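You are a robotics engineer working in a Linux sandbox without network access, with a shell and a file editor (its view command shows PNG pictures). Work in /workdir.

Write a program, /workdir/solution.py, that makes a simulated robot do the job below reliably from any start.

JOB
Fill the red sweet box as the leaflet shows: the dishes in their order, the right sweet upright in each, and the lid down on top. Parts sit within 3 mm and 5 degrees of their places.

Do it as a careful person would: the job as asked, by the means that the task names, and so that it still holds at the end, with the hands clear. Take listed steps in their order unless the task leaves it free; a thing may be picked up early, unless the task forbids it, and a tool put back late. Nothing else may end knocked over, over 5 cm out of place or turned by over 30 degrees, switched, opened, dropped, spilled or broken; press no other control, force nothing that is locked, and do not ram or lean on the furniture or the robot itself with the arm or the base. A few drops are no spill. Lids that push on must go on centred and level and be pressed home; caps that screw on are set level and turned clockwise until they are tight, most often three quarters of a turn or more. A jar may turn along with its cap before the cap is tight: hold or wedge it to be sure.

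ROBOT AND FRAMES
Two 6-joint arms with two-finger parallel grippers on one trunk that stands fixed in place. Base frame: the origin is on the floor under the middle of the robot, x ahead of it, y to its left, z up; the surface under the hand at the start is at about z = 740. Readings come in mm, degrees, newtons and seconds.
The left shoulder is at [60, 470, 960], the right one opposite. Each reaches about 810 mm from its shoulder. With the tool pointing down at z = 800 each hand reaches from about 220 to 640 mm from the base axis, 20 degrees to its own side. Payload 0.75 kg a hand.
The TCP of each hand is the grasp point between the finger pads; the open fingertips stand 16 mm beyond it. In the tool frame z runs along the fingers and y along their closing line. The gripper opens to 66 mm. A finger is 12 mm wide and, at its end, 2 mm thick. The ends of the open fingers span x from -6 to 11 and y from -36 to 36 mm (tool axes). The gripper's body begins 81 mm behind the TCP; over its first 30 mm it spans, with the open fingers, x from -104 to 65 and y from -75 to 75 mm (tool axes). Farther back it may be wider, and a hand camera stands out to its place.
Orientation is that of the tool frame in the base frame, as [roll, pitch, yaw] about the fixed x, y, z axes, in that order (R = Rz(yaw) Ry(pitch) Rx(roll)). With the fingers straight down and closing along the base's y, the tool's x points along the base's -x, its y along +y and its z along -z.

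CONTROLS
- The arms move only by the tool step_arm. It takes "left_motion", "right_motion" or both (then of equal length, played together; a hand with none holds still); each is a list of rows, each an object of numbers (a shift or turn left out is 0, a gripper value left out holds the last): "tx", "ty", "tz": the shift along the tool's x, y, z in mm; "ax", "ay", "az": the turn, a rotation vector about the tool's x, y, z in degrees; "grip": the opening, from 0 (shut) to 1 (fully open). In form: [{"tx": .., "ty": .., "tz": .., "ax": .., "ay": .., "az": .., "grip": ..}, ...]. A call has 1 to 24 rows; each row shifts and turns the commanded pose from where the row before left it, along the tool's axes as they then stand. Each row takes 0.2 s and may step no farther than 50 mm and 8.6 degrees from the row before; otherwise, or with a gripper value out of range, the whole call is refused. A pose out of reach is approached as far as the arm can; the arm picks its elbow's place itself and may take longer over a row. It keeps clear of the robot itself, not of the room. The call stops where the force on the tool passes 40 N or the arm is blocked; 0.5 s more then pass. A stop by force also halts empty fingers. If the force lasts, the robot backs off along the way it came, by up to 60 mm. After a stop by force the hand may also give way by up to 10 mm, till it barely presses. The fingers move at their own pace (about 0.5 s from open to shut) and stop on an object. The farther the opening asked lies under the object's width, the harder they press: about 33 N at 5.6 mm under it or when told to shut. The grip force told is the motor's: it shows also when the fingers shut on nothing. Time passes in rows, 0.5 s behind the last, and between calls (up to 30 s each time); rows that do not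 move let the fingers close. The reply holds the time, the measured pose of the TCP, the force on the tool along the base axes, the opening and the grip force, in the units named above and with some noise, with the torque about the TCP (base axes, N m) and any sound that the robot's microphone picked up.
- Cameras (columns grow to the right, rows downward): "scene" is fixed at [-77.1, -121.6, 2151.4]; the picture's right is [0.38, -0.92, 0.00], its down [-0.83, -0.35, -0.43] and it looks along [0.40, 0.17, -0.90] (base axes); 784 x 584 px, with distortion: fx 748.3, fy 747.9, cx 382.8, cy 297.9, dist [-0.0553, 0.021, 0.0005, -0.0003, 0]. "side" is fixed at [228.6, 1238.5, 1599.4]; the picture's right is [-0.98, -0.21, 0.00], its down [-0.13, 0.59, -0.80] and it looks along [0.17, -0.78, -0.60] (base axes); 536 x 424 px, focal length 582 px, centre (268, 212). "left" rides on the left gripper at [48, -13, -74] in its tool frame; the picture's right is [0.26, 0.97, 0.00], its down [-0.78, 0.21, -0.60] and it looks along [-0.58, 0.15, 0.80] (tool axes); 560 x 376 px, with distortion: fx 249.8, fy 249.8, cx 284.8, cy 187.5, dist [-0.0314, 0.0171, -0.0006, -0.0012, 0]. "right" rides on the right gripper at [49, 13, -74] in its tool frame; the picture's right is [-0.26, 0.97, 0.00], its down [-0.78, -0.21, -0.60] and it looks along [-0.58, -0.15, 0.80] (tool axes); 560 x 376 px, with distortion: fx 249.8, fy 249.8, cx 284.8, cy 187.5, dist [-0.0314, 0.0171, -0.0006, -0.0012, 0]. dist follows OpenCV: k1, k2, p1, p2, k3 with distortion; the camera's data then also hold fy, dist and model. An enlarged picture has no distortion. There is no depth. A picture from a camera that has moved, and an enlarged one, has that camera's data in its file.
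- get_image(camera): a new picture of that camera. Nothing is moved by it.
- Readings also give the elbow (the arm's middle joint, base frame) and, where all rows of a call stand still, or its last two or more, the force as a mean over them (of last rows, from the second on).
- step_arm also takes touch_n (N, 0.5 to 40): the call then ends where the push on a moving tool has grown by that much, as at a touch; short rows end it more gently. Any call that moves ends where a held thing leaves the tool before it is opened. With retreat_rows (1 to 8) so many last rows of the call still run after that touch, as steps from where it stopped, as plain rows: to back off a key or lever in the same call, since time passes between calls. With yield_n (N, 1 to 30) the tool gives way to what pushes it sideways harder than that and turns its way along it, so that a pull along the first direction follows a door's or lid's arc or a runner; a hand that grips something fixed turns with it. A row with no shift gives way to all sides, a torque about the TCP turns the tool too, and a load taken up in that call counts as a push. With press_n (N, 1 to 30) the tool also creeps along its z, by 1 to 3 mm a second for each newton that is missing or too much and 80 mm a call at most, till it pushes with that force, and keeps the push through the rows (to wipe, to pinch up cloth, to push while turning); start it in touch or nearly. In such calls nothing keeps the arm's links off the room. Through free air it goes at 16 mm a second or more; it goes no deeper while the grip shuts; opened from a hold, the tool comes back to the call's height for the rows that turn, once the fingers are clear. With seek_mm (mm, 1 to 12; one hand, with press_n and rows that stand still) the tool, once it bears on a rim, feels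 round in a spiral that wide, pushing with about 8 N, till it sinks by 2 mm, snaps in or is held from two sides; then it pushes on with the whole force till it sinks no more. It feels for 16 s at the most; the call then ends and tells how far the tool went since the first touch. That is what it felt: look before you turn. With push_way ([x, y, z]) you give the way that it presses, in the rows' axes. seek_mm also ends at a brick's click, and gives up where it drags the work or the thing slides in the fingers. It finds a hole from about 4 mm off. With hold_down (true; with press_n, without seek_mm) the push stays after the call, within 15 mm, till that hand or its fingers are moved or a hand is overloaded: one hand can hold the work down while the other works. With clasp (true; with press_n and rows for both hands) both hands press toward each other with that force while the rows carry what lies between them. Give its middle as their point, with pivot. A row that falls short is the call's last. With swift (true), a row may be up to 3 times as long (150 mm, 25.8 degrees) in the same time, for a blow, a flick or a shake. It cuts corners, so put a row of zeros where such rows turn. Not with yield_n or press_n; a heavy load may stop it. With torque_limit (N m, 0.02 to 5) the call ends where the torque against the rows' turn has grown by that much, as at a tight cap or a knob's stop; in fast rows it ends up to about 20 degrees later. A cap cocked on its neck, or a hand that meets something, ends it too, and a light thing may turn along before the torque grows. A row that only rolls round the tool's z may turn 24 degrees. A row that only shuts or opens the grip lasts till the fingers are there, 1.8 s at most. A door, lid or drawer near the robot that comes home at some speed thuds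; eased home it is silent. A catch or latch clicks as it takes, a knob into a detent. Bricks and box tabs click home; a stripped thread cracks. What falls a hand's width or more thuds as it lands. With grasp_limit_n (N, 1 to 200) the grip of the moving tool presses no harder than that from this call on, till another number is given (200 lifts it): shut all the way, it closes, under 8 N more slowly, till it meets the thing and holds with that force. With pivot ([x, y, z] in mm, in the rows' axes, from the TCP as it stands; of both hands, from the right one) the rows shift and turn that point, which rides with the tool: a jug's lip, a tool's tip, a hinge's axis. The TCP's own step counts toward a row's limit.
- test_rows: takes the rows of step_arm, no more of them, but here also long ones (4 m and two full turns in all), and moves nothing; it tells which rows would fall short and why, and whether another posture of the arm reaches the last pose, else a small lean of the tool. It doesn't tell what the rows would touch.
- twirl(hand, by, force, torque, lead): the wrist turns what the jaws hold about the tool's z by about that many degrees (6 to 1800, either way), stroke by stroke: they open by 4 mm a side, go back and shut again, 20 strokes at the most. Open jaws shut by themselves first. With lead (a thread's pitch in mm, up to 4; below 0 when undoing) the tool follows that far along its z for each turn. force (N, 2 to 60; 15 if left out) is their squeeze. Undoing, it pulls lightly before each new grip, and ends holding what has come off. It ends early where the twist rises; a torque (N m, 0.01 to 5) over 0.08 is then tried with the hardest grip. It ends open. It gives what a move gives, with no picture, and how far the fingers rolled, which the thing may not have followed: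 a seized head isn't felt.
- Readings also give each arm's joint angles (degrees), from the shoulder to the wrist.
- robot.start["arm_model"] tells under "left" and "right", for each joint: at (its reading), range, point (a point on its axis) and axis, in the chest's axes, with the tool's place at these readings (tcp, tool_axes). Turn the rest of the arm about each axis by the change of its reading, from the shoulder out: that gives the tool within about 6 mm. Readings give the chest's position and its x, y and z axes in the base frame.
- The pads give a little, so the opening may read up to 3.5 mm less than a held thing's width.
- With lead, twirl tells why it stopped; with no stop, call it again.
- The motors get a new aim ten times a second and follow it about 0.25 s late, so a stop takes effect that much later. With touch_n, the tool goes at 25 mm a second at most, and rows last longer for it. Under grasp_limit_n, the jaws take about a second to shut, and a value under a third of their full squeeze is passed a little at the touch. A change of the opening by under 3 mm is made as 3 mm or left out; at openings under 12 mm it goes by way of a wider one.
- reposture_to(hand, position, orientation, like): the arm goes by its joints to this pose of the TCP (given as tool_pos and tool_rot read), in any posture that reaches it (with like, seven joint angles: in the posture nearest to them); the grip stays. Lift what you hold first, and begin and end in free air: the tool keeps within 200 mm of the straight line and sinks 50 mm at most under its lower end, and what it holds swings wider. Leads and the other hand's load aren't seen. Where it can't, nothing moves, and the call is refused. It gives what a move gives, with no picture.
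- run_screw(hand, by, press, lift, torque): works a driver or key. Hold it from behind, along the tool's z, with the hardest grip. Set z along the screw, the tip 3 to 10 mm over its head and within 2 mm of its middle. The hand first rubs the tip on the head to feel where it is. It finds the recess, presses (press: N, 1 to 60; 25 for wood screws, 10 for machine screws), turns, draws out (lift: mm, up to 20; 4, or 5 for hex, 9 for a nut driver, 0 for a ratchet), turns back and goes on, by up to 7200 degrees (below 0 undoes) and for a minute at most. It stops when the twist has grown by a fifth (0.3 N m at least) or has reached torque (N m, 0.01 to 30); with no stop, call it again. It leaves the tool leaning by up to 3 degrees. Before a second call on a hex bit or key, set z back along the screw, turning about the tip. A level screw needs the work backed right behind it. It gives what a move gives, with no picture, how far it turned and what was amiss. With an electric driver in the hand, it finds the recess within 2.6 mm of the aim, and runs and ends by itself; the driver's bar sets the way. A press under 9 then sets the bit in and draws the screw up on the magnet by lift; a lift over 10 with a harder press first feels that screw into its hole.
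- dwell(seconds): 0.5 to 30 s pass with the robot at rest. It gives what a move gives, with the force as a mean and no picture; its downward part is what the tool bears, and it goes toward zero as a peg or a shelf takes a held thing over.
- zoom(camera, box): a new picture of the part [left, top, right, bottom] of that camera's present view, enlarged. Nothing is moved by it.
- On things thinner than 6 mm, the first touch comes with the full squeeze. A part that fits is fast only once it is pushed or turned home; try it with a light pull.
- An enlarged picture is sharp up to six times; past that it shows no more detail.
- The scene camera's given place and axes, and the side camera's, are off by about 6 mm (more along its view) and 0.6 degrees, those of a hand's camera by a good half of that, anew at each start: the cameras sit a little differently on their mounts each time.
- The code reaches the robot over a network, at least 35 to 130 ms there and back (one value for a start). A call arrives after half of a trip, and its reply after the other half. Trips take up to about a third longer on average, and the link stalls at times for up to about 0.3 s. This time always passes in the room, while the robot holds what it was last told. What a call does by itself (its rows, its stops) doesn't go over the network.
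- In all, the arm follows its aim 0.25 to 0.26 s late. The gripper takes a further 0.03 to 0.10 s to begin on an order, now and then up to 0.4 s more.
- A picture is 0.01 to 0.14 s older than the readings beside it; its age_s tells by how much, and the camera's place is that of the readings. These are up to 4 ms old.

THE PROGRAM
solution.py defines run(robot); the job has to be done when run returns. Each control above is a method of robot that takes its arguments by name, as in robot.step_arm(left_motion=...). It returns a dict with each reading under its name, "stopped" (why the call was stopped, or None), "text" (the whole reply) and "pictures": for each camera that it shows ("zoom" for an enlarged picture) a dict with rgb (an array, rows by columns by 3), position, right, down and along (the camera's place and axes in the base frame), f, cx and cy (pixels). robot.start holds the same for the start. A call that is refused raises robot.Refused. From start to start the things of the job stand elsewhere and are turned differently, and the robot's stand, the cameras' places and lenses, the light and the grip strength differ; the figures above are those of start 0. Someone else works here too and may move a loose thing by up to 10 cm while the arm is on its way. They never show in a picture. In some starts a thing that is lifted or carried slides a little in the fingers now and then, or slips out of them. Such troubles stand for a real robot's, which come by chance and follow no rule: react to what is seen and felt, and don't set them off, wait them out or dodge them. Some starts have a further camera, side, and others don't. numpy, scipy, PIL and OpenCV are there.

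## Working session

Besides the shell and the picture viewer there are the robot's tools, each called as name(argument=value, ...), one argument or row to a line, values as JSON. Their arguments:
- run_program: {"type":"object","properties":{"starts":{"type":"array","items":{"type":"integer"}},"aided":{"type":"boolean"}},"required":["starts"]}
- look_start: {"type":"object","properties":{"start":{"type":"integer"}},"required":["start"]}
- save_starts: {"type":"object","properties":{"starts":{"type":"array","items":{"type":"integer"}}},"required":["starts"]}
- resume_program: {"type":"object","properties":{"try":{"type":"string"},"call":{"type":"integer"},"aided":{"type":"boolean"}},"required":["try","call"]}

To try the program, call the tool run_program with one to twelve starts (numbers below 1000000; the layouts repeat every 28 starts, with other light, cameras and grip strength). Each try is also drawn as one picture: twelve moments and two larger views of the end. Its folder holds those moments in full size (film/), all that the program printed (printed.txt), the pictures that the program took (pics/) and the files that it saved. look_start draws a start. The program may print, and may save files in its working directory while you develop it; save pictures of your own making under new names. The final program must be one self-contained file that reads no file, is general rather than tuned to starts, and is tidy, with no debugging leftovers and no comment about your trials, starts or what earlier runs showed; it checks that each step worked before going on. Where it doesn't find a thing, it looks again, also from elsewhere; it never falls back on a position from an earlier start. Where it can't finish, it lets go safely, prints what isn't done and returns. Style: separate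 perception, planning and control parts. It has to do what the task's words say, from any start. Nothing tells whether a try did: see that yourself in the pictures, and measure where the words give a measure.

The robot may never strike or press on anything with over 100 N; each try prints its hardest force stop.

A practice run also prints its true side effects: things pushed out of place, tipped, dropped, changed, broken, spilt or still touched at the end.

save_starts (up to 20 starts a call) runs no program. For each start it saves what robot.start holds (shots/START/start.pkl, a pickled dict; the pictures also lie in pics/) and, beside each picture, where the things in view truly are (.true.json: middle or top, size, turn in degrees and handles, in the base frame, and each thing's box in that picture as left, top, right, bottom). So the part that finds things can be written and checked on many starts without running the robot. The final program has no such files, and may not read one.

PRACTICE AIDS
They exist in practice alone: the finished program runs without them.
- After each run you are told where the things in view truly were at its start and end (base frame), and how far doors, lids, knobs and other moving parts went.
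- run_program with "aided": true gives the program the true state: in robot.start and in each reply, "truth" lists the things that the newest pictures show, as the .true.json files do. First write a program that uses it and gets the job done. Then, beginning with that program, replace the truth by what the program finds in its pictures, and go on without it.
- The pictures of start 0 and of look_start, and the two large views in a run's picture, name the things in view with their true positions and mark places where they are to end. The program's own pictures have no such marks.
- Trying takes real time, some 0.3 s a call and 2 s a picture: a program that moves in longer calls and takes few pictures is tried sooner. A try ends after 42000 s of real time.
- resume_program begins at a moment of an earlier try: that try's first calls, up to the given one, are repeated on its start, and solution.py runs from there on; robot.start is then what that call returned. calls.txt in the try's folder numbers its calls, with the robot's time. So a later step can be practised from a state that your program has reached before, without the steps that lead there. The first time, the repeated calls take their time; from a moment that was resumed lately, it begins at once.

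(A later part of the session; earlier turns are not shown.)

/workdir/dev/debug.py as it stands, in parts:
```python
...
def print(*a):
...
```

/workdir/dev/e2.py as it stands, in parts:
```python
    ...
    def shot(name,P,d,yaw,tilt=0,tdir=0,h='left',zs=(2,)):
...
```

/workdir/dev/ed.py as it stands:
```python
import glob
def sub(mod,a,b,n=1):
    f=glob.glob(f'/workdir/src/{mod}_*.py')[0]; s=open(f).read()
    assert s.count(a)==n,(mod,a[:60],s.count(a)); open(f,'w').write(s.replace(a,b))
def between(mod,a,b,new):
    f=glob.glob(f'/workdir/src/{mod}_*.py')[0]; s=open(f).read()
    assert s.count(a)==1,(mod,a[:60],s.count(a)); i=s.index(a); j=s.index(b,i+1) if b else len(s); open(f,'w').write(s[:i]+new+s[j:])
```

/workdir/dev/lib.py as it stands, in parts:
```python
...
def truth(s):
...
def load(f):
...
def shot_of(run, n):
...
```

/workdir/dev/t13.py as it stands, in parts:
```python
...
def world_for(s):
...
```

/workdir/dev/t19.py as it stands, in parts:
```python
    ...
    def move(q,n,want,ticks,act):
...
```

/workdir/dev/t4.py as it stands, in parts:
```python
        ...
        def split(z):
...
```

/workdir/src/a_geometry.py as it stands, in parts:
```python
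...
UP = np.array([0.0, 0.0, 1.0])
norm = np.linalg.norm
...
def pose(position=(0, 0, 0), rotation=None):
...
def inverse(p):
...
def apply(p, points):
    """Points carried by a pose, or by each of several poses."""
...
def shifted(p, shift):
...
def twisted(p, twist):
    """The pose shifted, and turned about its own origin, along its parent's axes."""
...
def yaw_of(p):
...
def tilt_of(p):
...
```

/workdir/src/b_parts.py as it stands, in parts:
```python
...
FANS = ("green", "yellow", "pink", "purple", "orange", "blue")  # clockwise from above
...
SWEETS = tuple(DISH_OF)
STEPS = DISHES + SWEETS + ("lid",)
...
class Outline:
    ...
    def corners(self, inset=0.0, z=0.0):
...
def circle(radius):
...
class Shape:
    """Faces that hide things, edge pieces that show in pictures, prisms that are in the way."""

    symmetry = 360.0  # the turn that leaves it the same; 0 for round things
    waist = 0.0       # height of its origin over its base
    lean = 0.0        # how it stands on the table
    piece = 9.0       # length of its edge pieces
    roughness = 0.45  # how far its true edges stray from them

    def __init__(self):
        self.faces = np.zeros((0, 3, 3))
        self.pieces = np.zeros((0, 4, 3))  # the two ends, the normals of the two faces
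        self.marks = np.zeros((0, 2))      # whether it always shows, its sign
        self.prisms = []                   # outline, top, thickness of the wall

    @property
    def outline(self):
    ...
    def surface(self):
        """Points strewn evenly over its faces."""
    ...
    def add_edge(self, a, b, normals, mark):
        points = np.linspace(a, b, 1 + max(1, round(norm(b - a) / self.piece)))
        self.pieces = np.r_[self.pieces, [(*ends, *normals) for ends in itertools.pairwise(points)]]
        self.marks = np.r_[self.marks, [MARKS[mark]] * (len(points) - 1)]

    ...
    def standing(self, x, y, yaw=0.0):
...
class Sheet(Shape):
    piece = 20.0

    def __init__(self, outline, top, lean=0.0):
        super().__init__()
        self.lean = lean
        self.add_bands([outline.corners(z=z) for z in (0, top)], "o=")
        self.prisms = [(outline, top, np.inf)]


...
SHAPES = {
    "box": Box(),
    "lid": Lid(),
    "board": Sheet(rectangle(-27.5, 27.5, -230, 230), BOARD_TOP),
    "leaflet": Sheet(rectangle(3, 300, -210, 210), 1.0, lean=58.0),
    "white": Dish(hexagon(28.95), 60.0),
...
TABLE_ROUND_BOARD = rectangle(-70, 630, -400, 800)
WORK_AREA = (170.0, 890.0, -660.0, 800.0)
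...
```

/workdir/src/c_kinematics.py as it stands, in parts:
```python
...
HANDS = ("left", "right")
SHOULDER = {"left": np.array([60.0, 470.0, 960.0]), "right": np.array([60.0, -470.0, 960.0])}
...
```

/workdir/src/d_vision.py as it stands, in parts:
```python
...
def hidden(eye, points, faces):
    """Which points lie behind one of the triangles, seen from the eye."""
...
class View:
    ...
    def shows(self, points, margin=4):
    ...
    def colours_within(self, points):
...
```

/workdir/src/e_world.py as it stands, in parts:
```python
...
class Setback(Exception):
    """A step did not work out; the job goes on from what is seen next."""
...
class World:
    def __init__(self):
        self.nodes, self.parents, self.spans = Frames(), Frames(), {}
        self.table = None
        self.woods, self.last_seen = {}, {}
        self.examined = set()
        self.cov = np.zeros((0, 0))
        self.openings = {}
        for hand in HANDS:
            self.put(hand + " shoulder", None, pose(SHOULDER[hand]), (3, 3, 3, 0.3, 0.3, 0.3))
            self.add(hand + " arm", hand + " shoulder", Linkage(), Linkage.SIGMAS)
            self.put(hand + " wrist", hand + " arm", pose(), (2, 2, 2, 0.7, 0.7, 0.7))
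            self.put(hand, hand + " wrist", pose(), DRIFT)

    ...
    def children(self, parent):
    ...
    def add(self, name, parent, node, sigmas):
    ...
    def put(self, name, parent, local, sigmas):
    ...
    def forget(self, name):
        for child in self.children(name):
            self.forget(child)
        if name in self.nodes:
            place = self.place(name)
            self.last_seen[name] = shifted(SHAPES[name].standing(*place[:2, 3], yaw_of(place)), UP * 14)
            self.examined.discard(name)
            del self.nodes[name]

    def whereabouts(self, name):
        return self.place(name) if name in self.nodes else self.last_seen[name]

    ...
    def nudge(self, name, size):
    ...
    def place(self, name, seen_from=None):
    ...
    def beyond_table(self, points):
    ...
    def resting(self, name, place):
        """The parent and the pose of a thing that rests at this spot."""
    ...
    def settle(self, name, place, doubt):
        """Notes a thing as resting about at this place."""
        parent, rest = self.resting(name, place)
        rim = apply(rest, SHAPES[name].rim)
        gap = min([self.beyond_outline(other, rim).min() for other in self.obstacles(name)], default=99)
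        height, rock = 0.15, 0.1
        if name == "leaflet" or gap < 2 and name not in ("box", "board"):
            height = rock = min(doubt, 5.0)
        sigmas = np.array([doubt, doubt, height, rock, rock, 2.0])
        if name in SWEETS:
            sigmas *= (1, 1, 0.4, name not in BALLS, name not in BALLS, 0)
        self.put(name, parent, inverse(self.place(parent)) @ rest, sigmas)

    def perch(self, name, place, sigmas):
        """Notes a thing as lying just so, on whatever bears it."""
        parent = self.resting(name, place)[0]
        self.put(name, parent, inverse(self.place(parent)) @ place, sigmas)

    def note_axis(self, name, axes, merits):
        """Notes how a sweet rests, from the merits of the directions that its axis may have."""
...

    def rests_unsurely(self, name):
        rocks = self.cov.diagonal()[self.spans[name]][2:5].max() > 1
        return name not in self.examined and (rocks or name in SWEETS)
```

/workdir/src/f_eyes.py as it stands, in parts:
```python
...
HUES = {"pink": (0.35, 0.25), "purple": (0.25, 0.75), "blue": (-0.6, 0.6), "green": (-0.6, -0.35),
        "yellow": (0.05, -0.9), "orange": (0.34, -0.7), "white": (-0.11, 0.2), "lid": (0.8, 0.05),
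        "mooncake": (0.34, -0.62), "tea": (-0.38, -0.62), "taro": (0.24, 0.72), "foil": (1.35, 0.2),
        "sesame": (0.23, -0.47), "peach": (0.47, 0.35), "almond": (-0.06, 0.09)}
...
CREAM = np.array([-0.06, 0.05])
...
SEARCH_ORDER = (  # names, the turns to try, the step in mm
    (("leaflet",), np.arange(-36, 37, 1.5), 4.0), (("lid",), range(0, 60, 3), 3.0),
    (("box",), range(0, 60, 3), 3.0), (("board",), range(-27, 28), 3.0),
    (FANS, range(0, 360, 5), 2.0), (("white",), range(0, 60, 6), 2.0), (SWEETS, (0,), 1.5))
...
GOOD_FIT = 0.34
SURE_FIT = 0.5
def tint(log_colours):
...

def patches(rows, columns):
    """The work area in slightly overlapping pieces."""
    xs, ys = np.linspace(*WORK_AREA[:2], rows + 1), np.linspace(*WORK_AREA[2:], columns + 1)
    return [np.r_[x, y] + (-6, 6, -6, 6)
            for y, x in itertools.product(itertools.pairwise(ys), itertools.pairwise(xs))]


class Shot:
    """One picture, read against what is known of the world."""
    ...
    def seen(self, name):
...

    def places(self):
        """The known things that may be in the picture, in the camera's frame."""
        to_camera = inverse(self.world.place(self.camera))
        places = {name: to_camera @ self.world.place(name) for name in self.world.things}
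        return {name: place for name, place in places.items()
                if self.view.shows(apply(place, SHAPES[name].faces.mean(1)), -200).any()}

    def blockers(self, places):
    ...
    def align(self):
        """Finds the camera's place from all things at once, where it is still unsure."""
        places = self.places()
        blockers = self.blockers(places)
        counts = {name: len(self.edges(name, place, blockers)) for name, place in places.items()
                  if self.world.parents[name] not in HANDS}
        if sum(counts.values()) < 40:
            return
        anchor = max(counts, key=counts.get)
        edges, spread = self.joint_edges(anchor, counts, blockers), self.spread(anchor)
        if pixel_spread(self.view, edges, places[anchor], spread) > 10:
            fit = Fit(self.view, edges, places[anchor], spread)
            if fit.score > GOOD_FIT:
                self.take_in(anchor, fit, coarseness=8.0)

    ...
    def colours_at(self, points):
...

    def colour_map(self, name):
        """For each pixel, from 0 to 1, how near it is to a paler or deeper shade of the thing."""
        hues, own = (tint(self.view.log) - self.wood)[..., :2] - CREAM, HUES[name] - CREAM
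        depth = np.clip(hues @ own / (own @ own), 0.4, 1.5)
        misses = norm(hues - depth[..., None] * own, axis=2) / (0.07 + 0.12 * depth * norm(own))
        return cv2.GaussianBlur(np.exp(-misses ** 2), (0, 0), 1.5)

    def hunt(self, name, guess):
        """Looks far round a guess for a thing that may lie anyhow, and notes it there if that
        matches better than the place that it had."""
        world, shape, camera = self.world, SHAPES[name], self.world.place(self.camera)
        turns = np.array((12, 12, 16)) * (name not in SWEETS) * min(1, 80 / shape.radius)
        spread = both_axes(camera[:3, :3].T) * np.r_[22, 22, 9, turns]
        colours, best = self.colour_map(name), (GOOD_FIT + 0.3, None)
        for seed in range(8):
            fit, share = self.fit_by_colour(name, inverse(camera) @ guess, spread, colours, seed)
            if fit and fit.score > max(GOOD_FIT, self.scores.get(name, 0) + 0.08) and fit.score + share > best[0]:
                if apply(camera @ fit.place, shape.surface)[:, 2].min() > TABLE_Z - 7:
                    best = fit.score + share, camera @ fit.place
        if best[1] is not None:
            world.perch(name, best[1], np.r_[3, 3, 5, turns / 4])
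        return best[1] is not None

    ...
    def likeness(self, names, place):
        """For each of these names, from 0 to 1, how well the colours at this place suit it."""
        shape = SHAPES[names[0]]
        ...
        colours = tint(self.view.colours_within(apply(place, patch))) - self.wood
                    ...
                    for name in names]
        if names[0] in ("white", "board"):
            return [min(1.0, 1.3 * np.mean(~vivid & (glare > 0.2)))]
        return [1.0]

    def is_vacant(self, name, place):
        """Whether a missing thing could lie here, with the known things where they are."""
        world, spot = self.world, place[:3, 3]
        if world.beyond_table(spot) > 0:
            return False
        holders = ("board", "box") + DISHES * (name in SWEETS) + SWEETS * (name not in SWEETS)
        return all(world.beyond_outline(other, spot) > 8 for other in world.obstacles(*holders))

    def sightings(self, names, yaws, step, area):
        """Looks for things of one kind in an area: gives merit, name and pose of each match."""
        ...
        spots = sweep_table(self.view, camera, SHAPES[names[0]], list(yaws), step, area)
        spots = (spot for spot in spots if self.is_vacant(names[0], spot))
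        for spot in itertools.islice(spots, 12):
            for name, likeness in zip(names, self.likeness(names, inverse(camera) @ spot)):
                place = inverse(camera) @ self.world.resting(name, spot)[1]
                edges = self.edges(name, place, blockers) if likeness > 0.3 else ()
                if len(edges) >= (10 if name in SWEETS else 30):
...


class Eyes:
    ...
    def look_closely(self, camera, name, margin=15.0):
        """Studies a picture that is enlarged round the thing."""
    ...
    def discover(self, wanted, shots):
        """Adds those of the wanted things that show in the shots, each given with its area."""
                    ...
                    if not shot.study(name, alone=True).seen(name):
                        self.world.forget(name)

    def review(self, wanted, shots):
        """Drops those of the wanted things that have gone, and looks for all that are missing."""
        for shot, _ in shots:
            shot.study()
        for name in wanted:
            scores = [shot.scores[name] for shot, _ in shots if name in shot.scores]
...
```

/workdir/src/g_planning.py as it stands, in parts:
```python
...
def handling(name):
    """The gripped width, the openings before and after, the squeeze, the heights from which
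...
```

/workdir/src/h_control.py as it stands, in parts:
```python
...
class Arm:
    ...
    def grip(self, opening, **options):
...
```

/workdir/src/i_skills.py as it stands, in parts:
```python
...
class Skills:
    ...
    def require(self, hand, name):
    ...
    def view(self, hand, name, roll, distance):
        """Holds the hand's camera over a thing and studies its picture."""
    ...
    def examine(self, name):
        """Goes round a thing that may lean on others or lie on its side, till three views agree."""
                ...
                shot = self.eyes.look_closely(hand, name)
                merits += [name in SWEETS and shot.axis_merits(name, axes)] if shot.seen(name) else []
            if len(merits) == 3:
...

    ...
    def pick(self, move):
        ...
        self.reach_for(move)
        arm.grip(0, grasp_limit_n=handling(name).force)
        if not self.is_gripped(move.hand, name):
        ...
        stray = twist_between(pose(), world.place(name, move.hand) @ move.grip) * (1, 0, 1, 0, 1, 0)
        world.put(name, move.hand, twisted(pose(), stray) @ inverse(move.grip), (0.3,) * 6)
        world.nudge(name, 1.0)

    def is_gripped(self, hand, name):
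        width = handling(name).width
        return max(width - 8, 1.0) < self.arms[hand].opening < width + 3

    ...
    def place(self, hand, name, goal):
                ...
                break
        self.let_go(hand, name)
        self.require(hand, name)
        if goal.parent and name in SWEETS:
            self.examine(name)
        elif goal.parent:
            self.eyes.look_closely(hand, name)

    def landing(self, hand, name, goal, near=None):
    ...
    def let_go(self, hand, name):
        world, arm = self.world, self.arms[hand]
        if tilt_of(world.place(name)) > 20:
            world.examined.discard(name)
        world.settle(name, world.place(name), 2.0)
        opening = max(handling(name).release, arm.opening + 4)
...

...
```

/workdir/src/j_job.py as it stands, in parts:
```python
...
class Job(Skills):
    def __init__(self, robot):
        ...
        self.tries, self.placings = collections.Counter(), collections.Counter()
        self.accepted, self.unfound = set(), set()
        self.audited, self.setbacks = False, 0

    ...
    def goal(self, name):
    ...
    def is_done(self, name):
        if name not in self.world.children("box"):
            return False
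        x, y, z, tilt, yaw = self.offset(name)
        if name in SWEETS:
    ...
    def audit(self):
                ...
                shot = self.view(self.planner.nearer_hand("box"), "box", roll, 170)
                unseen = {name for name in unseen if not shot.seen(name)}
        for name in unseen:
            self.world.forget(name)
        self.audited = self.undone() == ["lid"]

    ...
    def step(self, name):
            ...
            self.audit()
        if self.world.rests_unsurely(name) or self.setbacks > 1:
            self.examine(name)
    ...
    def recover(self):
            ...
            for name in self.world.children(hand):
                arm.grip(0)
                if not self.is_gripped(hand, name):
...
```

```bash
cd /workdir && grep -h "grasp_limit_n': 3" runs/01[123]*/log.txt | awk '{printf "%s/%s ", $(NF-1), $NF}'; echo; cat > dev/t30.py <<'E'
from lib import *
rows=[]
for run in sorted(glob.glob('/workdir/runs/014_*'))+sorted(glob.glob('/workdir/runs/013_*')):
    r=run.split('/')[-1]; fs=sorted(glob.glob(run+'/p*.pkl'))
    for f in fs[::2] if '014' in r else fs[::5]:
        n=int(f[-7:-4]); s=shot_of(r,n); m=s.meta
        if not m.get('scores'): continue
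        A={k:p for k,p in m['after'].items() if k in SHAPES}; cam=s.world.place(s.camera); bl=s.blockers(A)
        for k,sc in m['scores'].items():
            if k not in STEPS or k not in A or sc<GOOD_FIT or k not in m['truth']: continue
            P=cam@A[k]; d=norm(P[:2,3]-m['truth'][k]['centre'][:2])
            pts=apply(A[k],SHAPES[k].surface); ok=s.view.shows(pts)
            for fc in bl.values(): ok&=~hidden(np.zeros(3),pts,fc)
            if ok.sum()<10: continue
            rows.append(dict(run=r,n=n,k=k,sc=sc,d=d,hand=s.hand,col=s.colours_at(pts[ok]).astype(np.float32),idx=np.flatnonzero(ok),par=s.world.parents.get(k)))
pickle.dump(rows,open('/workdir/dev/t30.pkl','wb')); print(len(rows))
E
cd dev && time python t30.py
```

```text
31.7/6.0 31.7/1.9 29.8/2.0 29.4/2.2 29.8/1.6 27.3/2.2 29.4/2.9 27.7/4.9 29.6/2.5 29.8/2.7 29.0/2.9 31.5/2.1 31.1/8.3 29.7/2.0 29.7/2.5 29.9/8.3 26.2/3.0 26.0/2.5 31.7/1.7 30.8/2.4 28.3/10.9 31.5/2.6 29.2/5.5 29.7/2.4 29.4/3.9 27.8/4.2 28.5/0.7 26.5/2.8 27.6/9.9 27.6/9.6 30.1/6.9 31.5/0.7 31.5/1.3 29.4/7.1 29.4/6.2 29.0/11.1 29.7/1.5 26.2/7.2 25.9/9.1 28.0/2.7 27.6/0.6 24.1/8.9 27.3/9.3 25.5/0.4 26.9/8.0 29.4/4.0 29.4/4.4 29.7/4.2 29.0/3.9 29.4/3.9 29.4/4.0 29.4/4.2 29.4/3.9 28.0/5.0 26.9/1.1 29.4/1.5 32.2/1.5 27.9/6.6 31.7/1.2 31.1/10.9 30.1/5.4 28.4/7.0 25.9/9.3 26.3/1.4 25.0/5.8 27.2/9.4 26.8/7.5 25.2/8.1 26.6/6.7 24.8/9.9 26.5/6.6 26.8/1.5 26.6/0.5 25.0/8.2 
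8802
real	1m28.085s
user	2m48.153s
sys	0m3.007s
```

```bash
cd /workdir/dev && cat > t31.py <<'E'
from lib import *
R=pickle.load(open('t30.pkl','rb'))
def share(k,c):
    hues,own=c[:,:2]-CREAM,HUES[k]-CREAM
    depth=np.clip(hues@own/(own@own),.4,1.5)
    return np.exp(-(norm(hues-depth[:,None]*own,axis=1)/(.07+.12*depth*norm(own)))**2).mean()
for k in STEPS:
  for hand in (0,1):
    T=[r for r in R if r['k']==k and bool(r['hand'])==hand and r['d']<22]; G=[r for r in R if r['k']==k and bool(r['hand'])==hand and r['d']>60]
    if not T: continue
    m=np.array([np.median(r['col'],0) for r in T])
    print(k.ljust(8),'hand ' if hand else 'scene',len(T),'share',np.percentile([share(k,r['col']) for r in T],(1,5,50)),'sc',np.percentile([r['sc'] for r in T],(1,5,50)),'col',np.median(m,0),m.std(0), '| G',len(G),*( [np.percentile([share(k,r['col']) for r in G],(50,90,100)),np.percentile([r['sc'] for r in G],(50,95))] if G else []))
E
python t31.py
```

```text
white    scene 331 share [0.21 0.39 0.62] sc [0.58 0.61 0.74] col [-0.06  0.1  -0.06] [0.02 0.03 0.14] | G 5 [0.42 0.65 0.7 ] [0.46 0.56]
white    hand  496 share [0.24 0.42 0.72] sc [0.48 0.59 0.72] col [-0.07  0.13 -0.25] [0.02 0.04 0.24] | G 3 [0.63 0.66 0.67] [0.37 0.4 ]
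green    scene 402 share [0.07 0.18 0.39] sc [0.51 0.57 0.68] col [-0.32 -0.21 -0.45] [0.09 0.07 0.13] | G 2 [0. 0. 0.] [0.42 0.43]
green    hand  398 share [0.12 0.21 0.47] sc [0.44 0.55 0.72] col [-0.43 -0.26 -0.72] [0.14 0.11 0.26] | G 8 [0.   0.02 0.03] [0.4  0.45]
yellow   scene 408 share [0.21 0.44 0.77] sc [0.54 0.59 0.72] col [ 0.04 -0.56 -0.39] [0.02 0.2  0.17] | G 0
yellow   hand  407 share [0.36 0.51 0.86] sc [0.47 0.56 0.69] col [ 0.03 -0.76 -0.56] [0.02 0.2  0.2 ] | G 0
pink     scene 318 share [0.26 0.38 0.53] sc [0.44 0.52 0.7 ] col [ 0.21  0.22 -0.29] [0.07 0.06 0.13] | G 36 [0.04 0.1  0.11] [0.46 0.63]
pink     hand  233 share [0.2  0.32 0.62] sc [0.44 0.53 0.69] col [ 0.25  0.26 -0.35] [0.06 0.07 0.22] | G 114 [0.06 0.2  0.32] [0.48 0.56]
purple   scene 366 share [0.09 0.2  0.52] sc [0.51 0.54 0.68] col [ 0.15  0.41 -0.43] [0.07 0.16 0.14] | G 0
purple   hand  301 share [0.32 0.38 0.67] sc [0.44 0.52 0.67] col [ 0.16  0.53 -0.5 ] [0.07 0.13 0.21] | G 0
orange   scene 384 share [0.15 0.31 0.52] sc [0.44 0.47 0.67] col [ 0.22 -0.31 -0.44] [0.08 0.22 0.15] | G 23 [0.08 0.24 0.27] [0.46 0.56]
orange   hand  260 share [0.21 0.3  0.61] sc [0.36 0.43 0.64] col [ 0.28 -0.47 -0.59] [0.06 0.2  0.2 ] | G 117 [0.09 0.18 0.25] [0.47 0.56]
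blue     scene 305 share [0.12 0.13 0.38] sc [0.48 0.51 0.67] col [-0.23  0.39 -0.46] [0.13 0.11 0.16] | G 0
blue     hand  141 share [0.17 0.29 0.58] sc [0.4  0.47 0.68] col [-0.44  0.52 -0.59] [0.15 0.1  0.19] | G 0
mooncake scene 307 share [0.51 0.56 0.84] sc [0.51 0.55 0.65] col [ 0.33 -0.55 -0.75] [0.03 0.11 0.08] | G 2 [0.3  0.35 0.36] [0.48 0.53]
mooncake hand  149 share [0.37 0.55 0.85] sc [0.38 0.43 0.61] col [ 0.33 -0.52 -0.73] [0.06 0.13 0.21] | G 5 [0.42 0.57 0.58] [0.42 0.7 ]
taro     scene 336 share [0.4  0.58 0.77] sc [0.47 0.55 0.62] col [ 0.28  0.71 -0.5 ] [0.05 0.07 0.08] | G 0
taro     hand  46 share [0.3  0.45 0.72] sc [0.4  0.43 0.61] col [ 0.27  0.74 -0.51] [0.1  0.14 0.3 ] | G 0
tea      scene 318 share [0.6  0.68 0.89] sc [0.46 0.48 0.62] col [-0.36 -0.59 -0.6 ] [0.04 0.11 0.06] | G 0
tea      hand  140 share [0.53 0.67 0.83] sc [0.39 0.45 0.64] col [-0.37 -0.62 -0.64] [0.03 0.1  0.2 ] | G 0
sesame   scene 350 share [0.43 0.47 0.67] sc [0.49 0.51 0.62] col [ 0.23 -0.41 -0.46] [0.04 0.15 0.08] | G 9 [0.86 0.95 0.97] [0.6  0.81]
sesame   hand  68 share [0.03 0.17 0.68] sc [0.42 0.53 0.65] col [ 0.27 -0.51 -0.55] [0.06 0.26 0.18] | G 12 [0.8  0.95 0.97] [0.59 0.68]
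foil     scene 326 share [0.4  0.56 0.71] sc [0.67 0.75 0.89] col [ 1.2   0.14 -1.11] [0.24 0.05 0.19] | G 0
foil     hand  216 share [0.29 0.53 0.77] sc [0.5  0.63 0.83] col [ 1.3   0.15 -1.25] [0.18 0.06 0.18] | G 0
peach    scene 329 share [0.83 0.89 0.96] sc [0.65 0.68 0.83] col [ 0.49  0.35 -0.29] [0.05 0.03 0.05] | G 0
peach    hand  115 share [0.24 0.39 0.83] sc [0.41 0.47 0.65] col [ 0.44  0.32 -0.31] [0.12 0.11 0.2 ] | G 0
almond   scene 304 share [0.06 0.27 0.86] sc [0.35 0.37 0.48] col [-0.06  0.08  0.09] [0.02 0.03 0.06] | G 0
almond   hand  62 share [0.28 0.44 0.8 ] sc [0.36 0.37 0.46] col [-0.06  0.08  0.06] [0.02 0.03 0.22] | G 0
lid      scene 482 share [0.04 0.12 0.27] sc [0.73 0.79 0.87] col [ 0.57 -0.18 -0.8 ] [0.18 0.06 0.11] | G 0
lid      hand  153 share [0.08 0.13 0.26] sc [0.59 0.65 0.81] col [ 0.57 -0.17 -0.81] [0.13 0.1  0.15] | G 0
```

```bash
cd /workdir/dev && cat > t31.py <<'E'
from lib import *
R=pickle.load(open('t30.pkl','rb'))
import collections
G=collections.defaultdict(list)
for r in R:
    if r['d']>60 and r['k'] not in('pink','orange'): G[r['run'],r['k']].append((r['n'],int(r['d'])))
for k,v in G.items(): print(k,v[:8])
def share(r,lo=-1.3):
    k,c=r['k'],r['col']; z=SHAPES[k].surface[r['idx'],2]; c=c[(z>6)&(z<24.9)]
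    if len(c)<6: return np.nan
    hues,own=c[:,:2]-CREAM,HUES[k]-CREAM
    depth=np.clip(hues@own/(own@own),.4,1.5)
    return (np.exp(-(norm(hues-depth[:,None]*own,axis=1)/(.07+.2*depth*norm(own)))**2)*(c[:,2]>lo)).mean()
for k in FANS:
  for hand in (0,1):
    T=[r for r in R if r['k']==k and bool(r['hand'])==hand and r['d']<22]; G=[r for r in R if r['k']==k and bool(r['hand'])==hand and r['d']>60]
    print(k.ljust(8),'hand ' if hand else 'scene',len(T),'share',np.nanpercentile([share(r) for r in T],(0,1,5,50)), '| G',len(G),*( [np.nanpercentile([share(r) for r in G],(50,90,100))] if G else []))
E
python t31.py
```

```text
('014_start33', 'green') [(303, 61), (305, 61), (309, 61), (311, 71), (313, 69), (315, 68), (317, 71), (319, 70)]
('014_start47', 'white') [(475, 60), (499, 65)]
('013_start0', 'sesame') [(281, 613), (286, 613), (291, 611), (296, 611), (306, 611), (311, 611), (316, 612), (326, 612)]
('013_start0', 'mooncake') [(331, 66), (501, 602), (511, 541), (516, 538), (521, 90)]
('013_start14', 'white') [(141, 367), (151, 364), (166, 211), (191, 368)]
('013_start5', 'white') [(261, 400), (331, 392)]
('013_start5', 'mooncake') [(296, 410), (366, 106)]
green    scene 402 share [0.06 0.1  0.19 0.49] | G 2 [0. 0. 0.]
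green    hand  398 share [0.   0.02 0.09 0.48] | G 8 [0.   0.02 0.05]
yellow   scene 408 share [0.41 0.46 0.69 0.91] | G 0
yellow   hand  407 share [0.04 0.45 0.73 0.95] | G 0
pink     scene 318 share [0.16 0.22 0.41 0.6 ] | G 36 [0.07 0.12 0.13]
pink     hand  233 share [0.   0.05 0.21 0.62] | G 114 [0.03 0.11 0.31]
purple   scene 366 share [0.01 0.01 0.23 0.6 ] | G 0
purple   hand  301 share [0.   0.05 0.32 0.72] | G 0
orange   scene 384 share [0.38 0.39 0.62 0.86] | G 23 [0.08 0.32 0.49]
orange   hand  260 share [0.   0.25 0.38 0.8 ] | G 117 [0.13 0.34 0.47]
blue     scene 305 share [0.   0.   0.13 0.36] | G 0
blue     hand  141 share [0.15 0.16 0.25 0.64] | G 0
```

```bash
cd /workdir/dev && cat > t32.py <<'E'
from lib import *
for run in sorted(glob.glob('/workdir/runs/01[1-9]_*')):
    r=run.split('/')[-1]; s=shot_of(r,1); w=s.world
    e=Eyes.__new__(Eyes); e.world=w; e.discover(['leaflet','lid','box'],[(s,WORK_AREA)])
    g,yaws,step=SEARCH_ORDER[3]; out=[]
    for m,_,p in sorted(s.sightings(['board'],yaws,step,WORK_AREA),key=lambda x:-x[0])[:3]:
        c=tint(s.view.colours_within(apply(inverse(w.place(s.camera))@p,SHAPES['board'].outline.corners(3,6))))-s.wood
        out.append(f"{m:.2f} {p[:2,3].round()} {np.median(c,0)}")
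    print(r[4:],*out,sep=' | ')
T=[truth(s).get('board') for s in list(range(20))]; print(np.array([t['centre'][:2]+[t['yaw']] for t in T if t]).T)
E
python t32.py
```

```text
start12 | 0.66 [ 379. -157.] [-0.09  0.15  0.31] | 0.57 [ 391. -214.] [-0.09  0.14  0.3 ] | 0.52 [358. -57.] [-0.09  0.14  0.26]
start3 | 0.62 [ 400. -129.] [-0.09  0.14  0.33] | 0.61 [399. -60.] [-0.09  0.14  0.33] | 0.58 [ 401. -184.] [-0.09  0.14  0.32]
start7 | 0.64 [ 389. -124.] [-0.12  0.15  0.3 ] | 0.62 [386. -84.] [-0.12  0.15  0.3 ] | 0.51 [377.  16.] [-0.12  0.15  0.3 ]
start14 | 0.68 [ 333. -100.] [-0.09  0.15  0.31] | 0.53 [ 204. -372.] [-0.07  0.14 -0.01] | 0.53 [ 204. -318.] [-0.07  0.14 -0.01]
start19 | 0.66 [ 352. -133.] [-0.09  0.15  0.26] | 0.59 [347. -94.] [-0.09  0.15  0.25] | 0.56 [ 363. -212.] [-0.09  0.15  0.26]
start2 | 0.67 [330. -86.] [-0.09  0.15  0.38] | 0.52 [ 195. -243.] [-0.06  0.13 -0.44] | 0.51 [ 192. -463.] [-0.06  0.13 -0.14]
start0 | 0.59 [ 380. -135.] [-0.1   0.17  0.35] | 0.50 [ 384. -204.] [-0.09  0.17  0.35] | 0.45 [ 387. -247.] [-0.09  0.16  0.34]
start14 | 0.68 [ 332. -100.] [-0.09  0.15  0.31] | 0.55 [ 204. -381.] [-0.07  0.14 -0.  ] | 0.55 [ 204. -321.] [-0.07  0.14 -0.01]
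start19 | 0.66 [ 348. -136.] [-0.09  0.15  0.26] | 0.50 [332. -18.] [-0.09  0.15  0.25] | 0.35 [323.  45.] [-0.09  0.15  0.22]
start3 | 0.72 [ 399. -113.] [-0.09  0.14  0.33] | 0.58 [ 400. -184.] [-0.09  0.14  0.32] | 0.42 [ 401. -254.] [-0.09  0.14  0.32]
start5 | 0.67 [363. -10.] [-0.09  0.14  0.3 ] | 0.52 [348.  71.] [-0.09  0.14  0.29] | 0.45 [341. 111.] [-0.09  0.14  0.27]
start7 | 0.71 [ 388. -108.] [-0.12  0.15  0.3 ] | 0.61 [ 392. -156.] [-0.11  0.15  0.3 ] | 0.56 [383. -51.] [-0.12  0.15  0.3 ]
start31 | 0.65 [ 317. -369.] [-0.06  0.12 -0.06] | 0.64 [ 409. -120.] [-0.09  0.14  0.28] | 0.64 [ 314. -213.] [-0.04  0.09 -0.34]
start33 | 0.69 [355.  -5.] [-0.09  0.14  0.3 ] | 0.58 [367. -66.] [-0.09  0.14  0.3 ] | 0.58 [347.  38.] [-0.09  0.14  0.29]
start35 | 0.65 [397. -99.] [-0.09  0.14  0.34] | 0.58 [ 401. -144.] [-0.09  0.14  0.34] | 0.47 [ 407. -204.] [-0.08  0.14  0.33]
start42 | 0.68 [ 344. -102.] [-0.09  0.15  0.34] | 0.67 [ 290. -351.] [-0.08  0.15  0.04] | 0.64 [ 279. -291.] [-0.07  0.15 -0.08]
start47 | 0.73 [ 287. -345.] [-0.06  0.11 -0.34] | 0.71 [ 297. -421.] [-0.08  0.12 -0.1 ] | 0.68 [ 276. -259.] [-0.04  0.08 -0.44]
[[ 342.]
 [-102.]
 [ -79.]]
```

```bash
cd /workdir/dev && cat > e.py <<'E'
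from ed import *
# board
sub('b','''    piece = 9.0       # length of its edge pieces
''','''    piece = 9.0       # length of its edge pieces
    fewest = 1        # how many of them even a short edge has
''')
sub('b','1 + max(1, round(norm(b - a) / self.piece))','1 + max(self.fewest, round(norm(b - a) / self.piece))')
sub('b','''    piece = 20.0
''','''    piece = 20.0
    fewest = 8
''')
sub('f','''        if names[0] in ("white", "board"):
            return [min(1.0, 1.3 * np.mean(~vivid & (glare > 0.2)))]
''','''        if names[0] == "white":
            return [min(1.0, 1.3 * np.mean(~vivid & (glare > 0.2)))]
        if names[0] == "board":
            return [np.mean(~vivid & (glare > 0.2) & (colours[:, 2] > 0.13)) ** 2]
''')
sub('f','itertools.islice(spots, 12)','itertools.islice(spots, 40 if "board" in names else 12)')
# ghosts
sub('f','''def patches(rows''','''def kinship(name, colours):
    """From 0 to 1, how near colours are to a paler or deeper shade of the thing."""
    hues, own = colours[..., :2] - CREAM, HUES[name] - CREAM
    depth = np.clip(hues @ own / (own @ own), 0.4, 1.5)
    misses = norm(hues - depth[..., None] * own, axis=-1) / (0.07 + 0.12 * depth * norm(own))
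    return np.exp(-misses ** 2)


def patches(rows''')
between('f','    def colour_map(self, name):','    def hunt(','')
sub('f','''        colours, best = self.colour_map(name), (GOOD_FIT + 0.3, None)
''','''        colours = cv2.GaussianBlur(kinship(name, tint(self.view.log) - self.wood), (0, 0), 1.5)
        best = GOOD_FIT + 0.3, None
''')
sub('f','''    def places(self):
''','''    def proves(self, name):
        """Whether the thing shows clearly; less will do for one that was found nowhere else."""
        return self.seen(name) and (name in self.world.elusive or self.is_convincing(
            name, self.world.place(name, self.camera), self.scores[name]))

    def is_convincing(self, name, place, score):
        """Edges alone may mislead, since the box's ribs and the dishes have like outlines."""
        points = apply(place, SHAPES[name].surface)
        points = points[self.view.shows(points)]
        for faces in self.blockers(self.places() | {name: place}).values():
            points = points[~hidden(np.zeros(3), points, faces)]
        share = kinship(name, self.colours_at(points)).sum() / max(len(points), 10)
        return score > (0.39 if name in SWEETS else SURE_FIT) and share > (0.08 if name == "lid" else 0.22)

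    def places(self):
''')
sub('f','''        if world.beyond_table(spot) > 0:
            return False
''','''        if world.beyond_table(spot) > 0 or world.is_mirage(name, spot):
            return False
''')
sub('f','''        spots = (spot for spot in spots if self.is_vacant(names[0], spot))
''','''        spots = (spot for spot in spots if any(self.is_vacant(name, spot) for name in names))
''')
sub('f','''                place = inverse(camera) @ self.world.resting(name, spot)[1]
''','''                parent, place = self.world.resting(name, spot)
                place = inverse(camera) @ place
''')
sub('f','''                    if fit.score > GOOD_FIT:
                        yield''','''                    wary = parent and name in STEPS and name not in self.world.elusive
                    if self.is_convincing(name, fit.place, fit.score) if wary else fit.score > GOOD_FIT:
                        yield''')
sub('e','''        self.examined = set()
''','''        self.doubted = set()  # things that may lean, lie on their side or be mistaken
        self.elusive = set()  # things that a search of the whole table did not turn up
        self.mirages = []     # names and spots of things that a close look did not bear out
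''')
sub('e','''            self.examined.discard(name)
''','')
sub('e','''    def whereabouts(self, name):''','''    def is_mirage(self, name, spot):
        return name not in self.elusive and any(other == name and norm((there - spot)[:2]) < 20
                                                for other, there in self.mirages)

    def whereabouts(self, name):''')
sub('e','''        self.put(name, parent, inverse(self.place(parent)) @ rest, sigmas)
''','''        if name in SWEETS or gap < 2:
            self.doubted.add(name)
        self.put(name, parent, inverse(self.place(parent)) @ rest, sigmas)
''')
between('e','''
    def rests_unsurely''',None,'')
sub('i','if shot.seen(name) else []','if shot.proves(name) else []')
sub('i','''            world.forget(name)
            raise Setback(f"{name} is not where it was")
        if name in SWEETS:
            world.note_axis(name, axes, sum(merits))
        world.examined.add(name)
''','''            world.forget(name)
            world.mirages.append((name, guess[:3, 3]))
            raise Setback(f"{name} is not where it was")
        if name in SWEETS:
            world.note_axis(name, axes, sum(merits))
        world.doubted.discard(name)
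''')
sub('i','''        world.nudge(name, 1.0)

''','''        world.nudge(name, 1.0)
        world.elusive.discard(name)
        world.mirages.clear()

''')
sub('i','''        self.let_go(hand, name)
        self.require(hand, name)
        if goal.parent and name in SWEETS:
            self.examine(name)
        elif goal.parent:
            self.eyes.look_closely(hand, name)
''','''        may_tip = tilt_of(world.place(name)) > 20 or (goal.parent and name in SWEETS)
        self.let_go(hand, name)
        self.require(hand, name)
        if may_tip or not self.eyes.look_closely(hand, name).proves(name):
            self.examine(name)
        world.doubted.discard(name)
''')
sub('i','''        if tilt_of(world.place(name)) > 20:
            world.examined.discard(name)
''','')
sub('j','''        if name not in self.world.children("box"):
            return False
''','''        if name not in self.world.children("box") or name in self.world.doubted:
            return False
''')
sub('j','self.accepted, self.unfound = set(), set()','self.accepted = set()')
sub('j','self.unfound','self.world.elusive',2)
sub('j','self.world.rests_unsurely(name)','name in self.world.doubted')
sub('j','''if not shot.seen(name)}
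        for name in unseen:
            self.world.forget(name)
''','''if not shot.proves(name)}
        for name in sorted(unseen):
            self.examine(name)
''')
sub('j','arm.grip(0)','arm.grip(0, grasp_limit_n=handling(name).force)')
E
python e.py && python t32.py | cut -c1-110; cat t13.py; grep -n "last_seen" ../src/*.py | cut -c1-140
```

```text
start12 | 0.49 [ 379. -157.] [-0.09  0.15  0.31] | 0.29 [ 391. -215.] [-0.09  0.14  0.3 ] | 0.27 [ 367. -100.]
start3 | 0.60 [ 400. -112.] [-0.09  0.14  0.33] | 0.37 [399. -59.] [-0.09  0.14  0.33] | 0.35 [ 401. -164.] [-
start7 | 0.69 [ 387. -104.] [-0.12  0.15  0.3 ] | 0.37 [381. -23.] [-0.12  0.15  0.3 ] | 0.29 [377.  17.] [-0.
start14 | 0.54 [ 333. -100.] [-0.09  0.15  0.31] | 0.29 [319. -31.] [-0.09  0.15  0.3 ] | 0.23 [308.  22.] [-0
start19 | 0.56 [ 352. -132.] [-0.09  0.15  0.26] | 0.40 [347. -96.] [-0.09  0.15  0.25] | 0.33 [ 363. -212.] [
start2 | 0.66 [330. -86.] [-0.09  0.15  0.38]
start0 | 0.53 [ 380. -134.] [-0.1   0.17  0.35] | 0.33 [ 383. -186.] [-0.09  0.17  0.35] | 0.24 [ 387. -247.] 
start14 | 0.54 [ 332. -100.] [-0.09  0.15  0.31] | 0.28 [318. -30.] [-0.09  0.15  0.3 ] | 0.23 [308.  22.] [-0
start19 | 0.56 [ 348. -136.] [-0.09  0.15  0.26] | 0.39 [ 354. -174.] [-0.09  0.15  0.26] | 0.31 [338. -59.] [
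start3 | 0.61 [ 399. -113.] [-0.09  0.14  0.33] | 0.36 [398. -60.] [-0.09  0.14  0.33] | 0.25 [396.  26.] [-0.
start5 | 0.52 [363. -10.] [-0.09  0.14  0.3 ] | 0.28 [348.  70.] [-0.09  0.14  0.29] | 0.21 [ 383. -115.] [-0.
start7 | 0.67 [ 388. -108.] [-0.12  0.15  0.3 ] | 0.30 [ 394. -186.] [-0.11  0.15  0.3 ] | 0.30 [377.  13.] [-
start31 | 0.58 [ 409. -108.] [-0.09  0.14  0.28] | 0.37 [ 410. -154.] [-0.09  0.14  0.28] | 0.36 [408. -55.] [
start33 | 0.51 [355.  -6.] [-0.09  0.14  0.3 ] | 0.32 [365. -55.] [-0.09  0.14  0.29] | 0.23 [338.  78.] [-0.0
start35 | 0.63 [397. -99.] [-0.09  0.14  0.34] | 0.40 [ 401. -144.] [-0.09  0.14  0.34] | 0.29 [389.  -7.] [-0
start42 | 0.56 [ 344. -102.] [-0.09  0.15  0.34] | 0.32 [333. -48.] [-0.09  0.15  0.34] | 0.26 [ 360. -185.] [
start47 | 0.50 [ 359. -145.] [-0.1   0.15  0.26] | 0.19 [338.  21.] [-0.09  0.15  0.24] | 0.18 [ 379. -299.] [
[[ 342.]
 [-102.]
 [ -79.]]
from lib import *
import os
def world_for(s):
    W=World(); st=start(s); W.read(st); T=truth(s)
    f=f'/workdir/dev/fix{s}.pkl'
    if not os.path.exists(f):
        v=View(st['pictures']['scene']); W.put("scene camera", None, v.told_pose, (7, 7, 14, 0.6, 0.6, 0.6)); E=Eyes.__new__(Eyes); E.world=W
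        E.discover(LARGE_THINGS,[(Shot(W,'scene',v),WORK_AREA)]); d=np.r_[np.array(T["box"]["centre"][:2])-W.place("box")[:2,3],0] if "box" in W.things else 0
        pickle.dump({k:shifted(W.place(k),d) for k in ('board','leaflet') if k in W.things},open(f,'wb'))
    F=pickle.load(open(f,'rb'))
    if 'board' not in F:
        if s<28: return world_for(s+28)
        F['board']=pose((350,-140,740))
    for k,p in F.items(): W.put(k,None,p,[1]*6)
    W.table=F['board']
    for k,t in T.items():
        if k!='board': W.put(k,None,W.resting(k,SHAPES[k].standing(*t['centre'][:2],t['yaw']))[1],[1]*6)
    return W
def goals(W):
    B=W.place('box'); first=min(range(6),key=lambda k:abs(wrap(yaw_of(B)+90-60*k-120))); G={'white':pose(UP*BOX_FLOOR)}
    for i,c in enumerate(FANS): G[c]=slot_pose(first+i)
    for s,d in DISH_OF.items(): G[s]=shifted(G[d],UP*(DISH_FLOOR+SHAPES[s].waist))
    G['lid']=pose(UP*BOX_FLANGE); return {k:Goal('box',g) for k,g in G.items()}
if __name__=='__main__':
  for s in map(int,sys.argv[1:]):
    W=world_for(s); J=Job.__new__(Job); J.world=W; P=J.planner=Planner(W); t0=time.time(); line=f"{s} D={[int(norm((W.place('box')[:3,3]-SHOULDER[h])[:2])) for h in HANDS]} "
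    def slide(m,sh):
        global line
        W.nodes['box'].local=shifted(W.place('box'),sh); line+=f"[{m.name}{m.cost:.0f} {norm(sh):.0f}>{norm((W.place('box')[:3,3]-SHOULDER['left'])[:2]):.0f}] "
    J.slide_box=slide
    for k,g in goals(W).items():
        if k not in W.things: line+=k+'? '; W.put(k,*g,[1]*6); continue
        part=k[:3]+':'
        for i in range(5):
            if k!='lid': J.draw_box()
            m=J.choose_move(k)
            if m.hand is None: part+='XXX'; W.put(k,*g,[1]*6); break
            c,j,d=P.place_costs(m.hand,m.name,m.goal,m.grip)
            part+=(f'<{m.name}>' if m.name!=k else '')+f"{m.hand[0].upper()}{int(round(np.degrees(np.arcsin(m.grip[2,0]))))}"+(f"({m.cost:.0f})" if m.cost>(4 if m.goal.parent else 8) else '')+(f"d{d[c.argmin()]:.0f}" if d[c.argmin()]>4 else ''); W.put(m.name,*m.goal,[1]*6)
            if m.goal.parent: break
        if '(' in part or 'X' in part or '<' in part: line+=part+' '
    print(line,round(time.time()-t0),flush=True)
../src/e_world.py:75:        self.woods, self.last_seen = {}, {}
../src/e_world.py:110:            self.last_seen[name] = shifted(SHAPES[name].standing(*place[:2, 3], yaw_of(place)), UP * 14)
../src/e_world.py:118:        return self.place(name) if name in self.nodes else self.last_seen[name]
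../src/j_job.py:58:        near = [functools.partial(self.examine, name)] * (name in self.world.last_seen and name in STEPS)
```

```bash
cd /workdir/dev && cat > e.py <<'E'
from ed import *
sub('e','''            self.last_seen[name] = shifted(SHAPES[name].standing(*place[:2, 3], yaw_of(place)), UP * 14)
''','''            if name not in self.doubted or name not in self.last_seen:
                self.last_seen[name] = shifted(SHAPES[name].standing(*place[:2, 3], yaw_of(place)), UP * 14)
''')
sub('i','''        world.put(name, move.hand, twisted(pose(), stray) @ inverse(move.grip), (0.3,) * 6)
        world.nudge(name, 1.0)
        world.elusive.discard(name)
        world.mirages.clear()
''','''        world.hold(name, move.hand, twisted(pose(), stray) @ inverse(move.grip))
''')
sub('e','''    def perch(self''','''    def hold(self, name, hand, local):
        """Notes a thing as gripped, which ends all doubt about where it is."""
        self.put(name, hand, local, (0.3,) * 6)
        self.nudge(name, 1.0)
        self.doubted.discard(name)
        self.elusive.discard(name)
        self.last_seen.pop(name, None)
        self.mirages.clear()

    def perch(self''')
E
python e.py
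export OMP_NUM_THREADS=1; (python t13.py 0 1 2 3 4 5 6 7 8 9 > o1.txt 2>&1 &  python t13.py 10 11 12 13 14 15 16 17 18 19 > o2.txt 2>&1; wait); cat o1.txt o2.txt
```

```text
0 D=[594, 780] [box1 85>510] moo:<lid>R0(17)R46(12)L0d6 pea:L20(5)d10 alm:L35(5)  32
1 D=[659, 671] whi:L24(4) yel:L-12(7) pin:L0(21)L40(17) pur:L33(11)R33 [box2 195>541] [green1 35>509] pea:L-10(5)d8  77
2 D=[610, 712] [box1 95>540] pur:XXX [box2 60>509] pea:L20(7)d8  18
3 D=[629, 775] [box1 75>560] pur:L0(4) [box1 70>511] moo:L28(6)d10 pea:L10(4)d8  27
4 D=[640, 682] [box1 90>551] pur:L45(20)L12 [box1 45>509] tea:R28(8)L0 pea:L10(4)d8 lid:R46(5)  33
5 D=[509, 816] moo:L20(5)d8 ses:L35(5)  16
6 D=[664, 682] whi:L-22(5) [box1 80>591] [box2 170>511] ses:L20(4)d6 pea:L-10(4)d8  26
7 D=[607, 790] pin:L33(5) [box1 105>511] tea:L28(6)d8  30
8 D=[661, 765] [box1 80>590] [box2 150>511] moo:R28(9)L10d6 ses:L28(7)  32
9 D=[631, 734] [box1 75>565] [box2 110>510] pea:R20(8)L0d6  32
10 D=[582, 729] pin:L-12(4) [box1 90>507] pea:L-10(4)d8 lid:R38(10)L0  27
11 D=[659, 647] [box1 75>594] pin:L-22(4) pur:L24(9)L24 moo:R35(8)d8 tea:R0(9)L20(5)d6 [green3 195>515] alm:L20(5)  46
12 D=[614, 683] [box1 95>527] ses:R28(5) pea:L20(5)d10 lid:R46(6)  19
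13 D=[596, 714] [box1 85>511] lid:R46(6)  18
14 D=[559, 740] [box0 30>530] moo:L28(6)d10 taro? pea:L10(4)d8 alm:R28(5) lid:R15(9)L28  15
15 D=[636, 640] pin:L33(5) pur:XXX [box2 160>509] alm:R35(5)d6  39
16 D=[645, 676] pin:L33(6) pur:L33(10)R33 ora:L24(4) [box2 160>507] alm:R35(6)d6  46
17 D=[686, 644] yel:L0(11)R40(7) pin:XXX pur:L33(11)R24 [box3 145>600] [box1 90>510] pea:L20(5)d10 alm:R35(6)  105
18 D=[621, 690] [box1 70>552] [box2 50>508] lid:R52(7)  26
19 D=[586, 696] [box0 70>519] ses:L35(6) lid:R46(6)  25
```

```bash
cd /workdir/dev && cat > t33.py <<'E'
from t13 import *
def plan_view(W,title='',k=.42):
    im=np.full((int(800*k),int(1350*k),3),255,np.uint8); px=lambda p:np.int32(np.c_[(800-p[:,1])*k,(950-p[:,0])*k])
    for h in HANDS:
        for r in (605,740): cv2.circle(im,tuple(px(SHOULDER[h][None])[0]),int(r*k),(200,200,200))
    cv2.polylines(im,[px(apply(W.table,TABLE_ROUND_BOARD.corners()))],True,(0,120,200))
    for n in W.things:
        c=apply(W.place(n),SHAPES[n].outline.corners()); cv2.polylines(im,[px(c)],True,(0,0,0)); cv2.putText(im,n[:3],tuple(px(c.mean(0)[None])[0]+(-10,3)),0,.38,(0,0,255))
    cv2.putText(im,title,(5,20),0,.6,(255,0,0)); return im
if __name__=='__main__':
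    ims=[]
    for s in map(int,sys.argv[1:]):
        W=world_for(s); ims.append(plan_view(W,str(s)))
        print(s,{k:[int(norm((W.place(k)[:3,3]-SHOULDER[h])[:2])) for h in HANDS] for k in ('pink','purple','box')})
    cv2.imwrite('m1.png',np.vstack([np.hstack(ims[i:i+2]) for i in range(0,len(ims),2)]))
E
python t33.py 1 2 15 17 4 0
```

```text
1 {'pink': [549, 974], 'purple': [689, 1043], 'box': [659, 671]}
2 {'pink': [480, 1036], 'purple': [691, 1164], 'box': [610, 712]}
15 {'pink': [502, 1018], 'purple': [695, 1060], 'box': [636, 640]}
17 {'pink': [519, 951], 'purple': [704, 1071], 'box': [686, 644]}
4 {'pink': [479, 995], 'purple': [710, 1009], 'box': [640, 682]}
0 {'pink': [417, 1069], 'purple': [609, 1146], 'box': [594, 780]}
```

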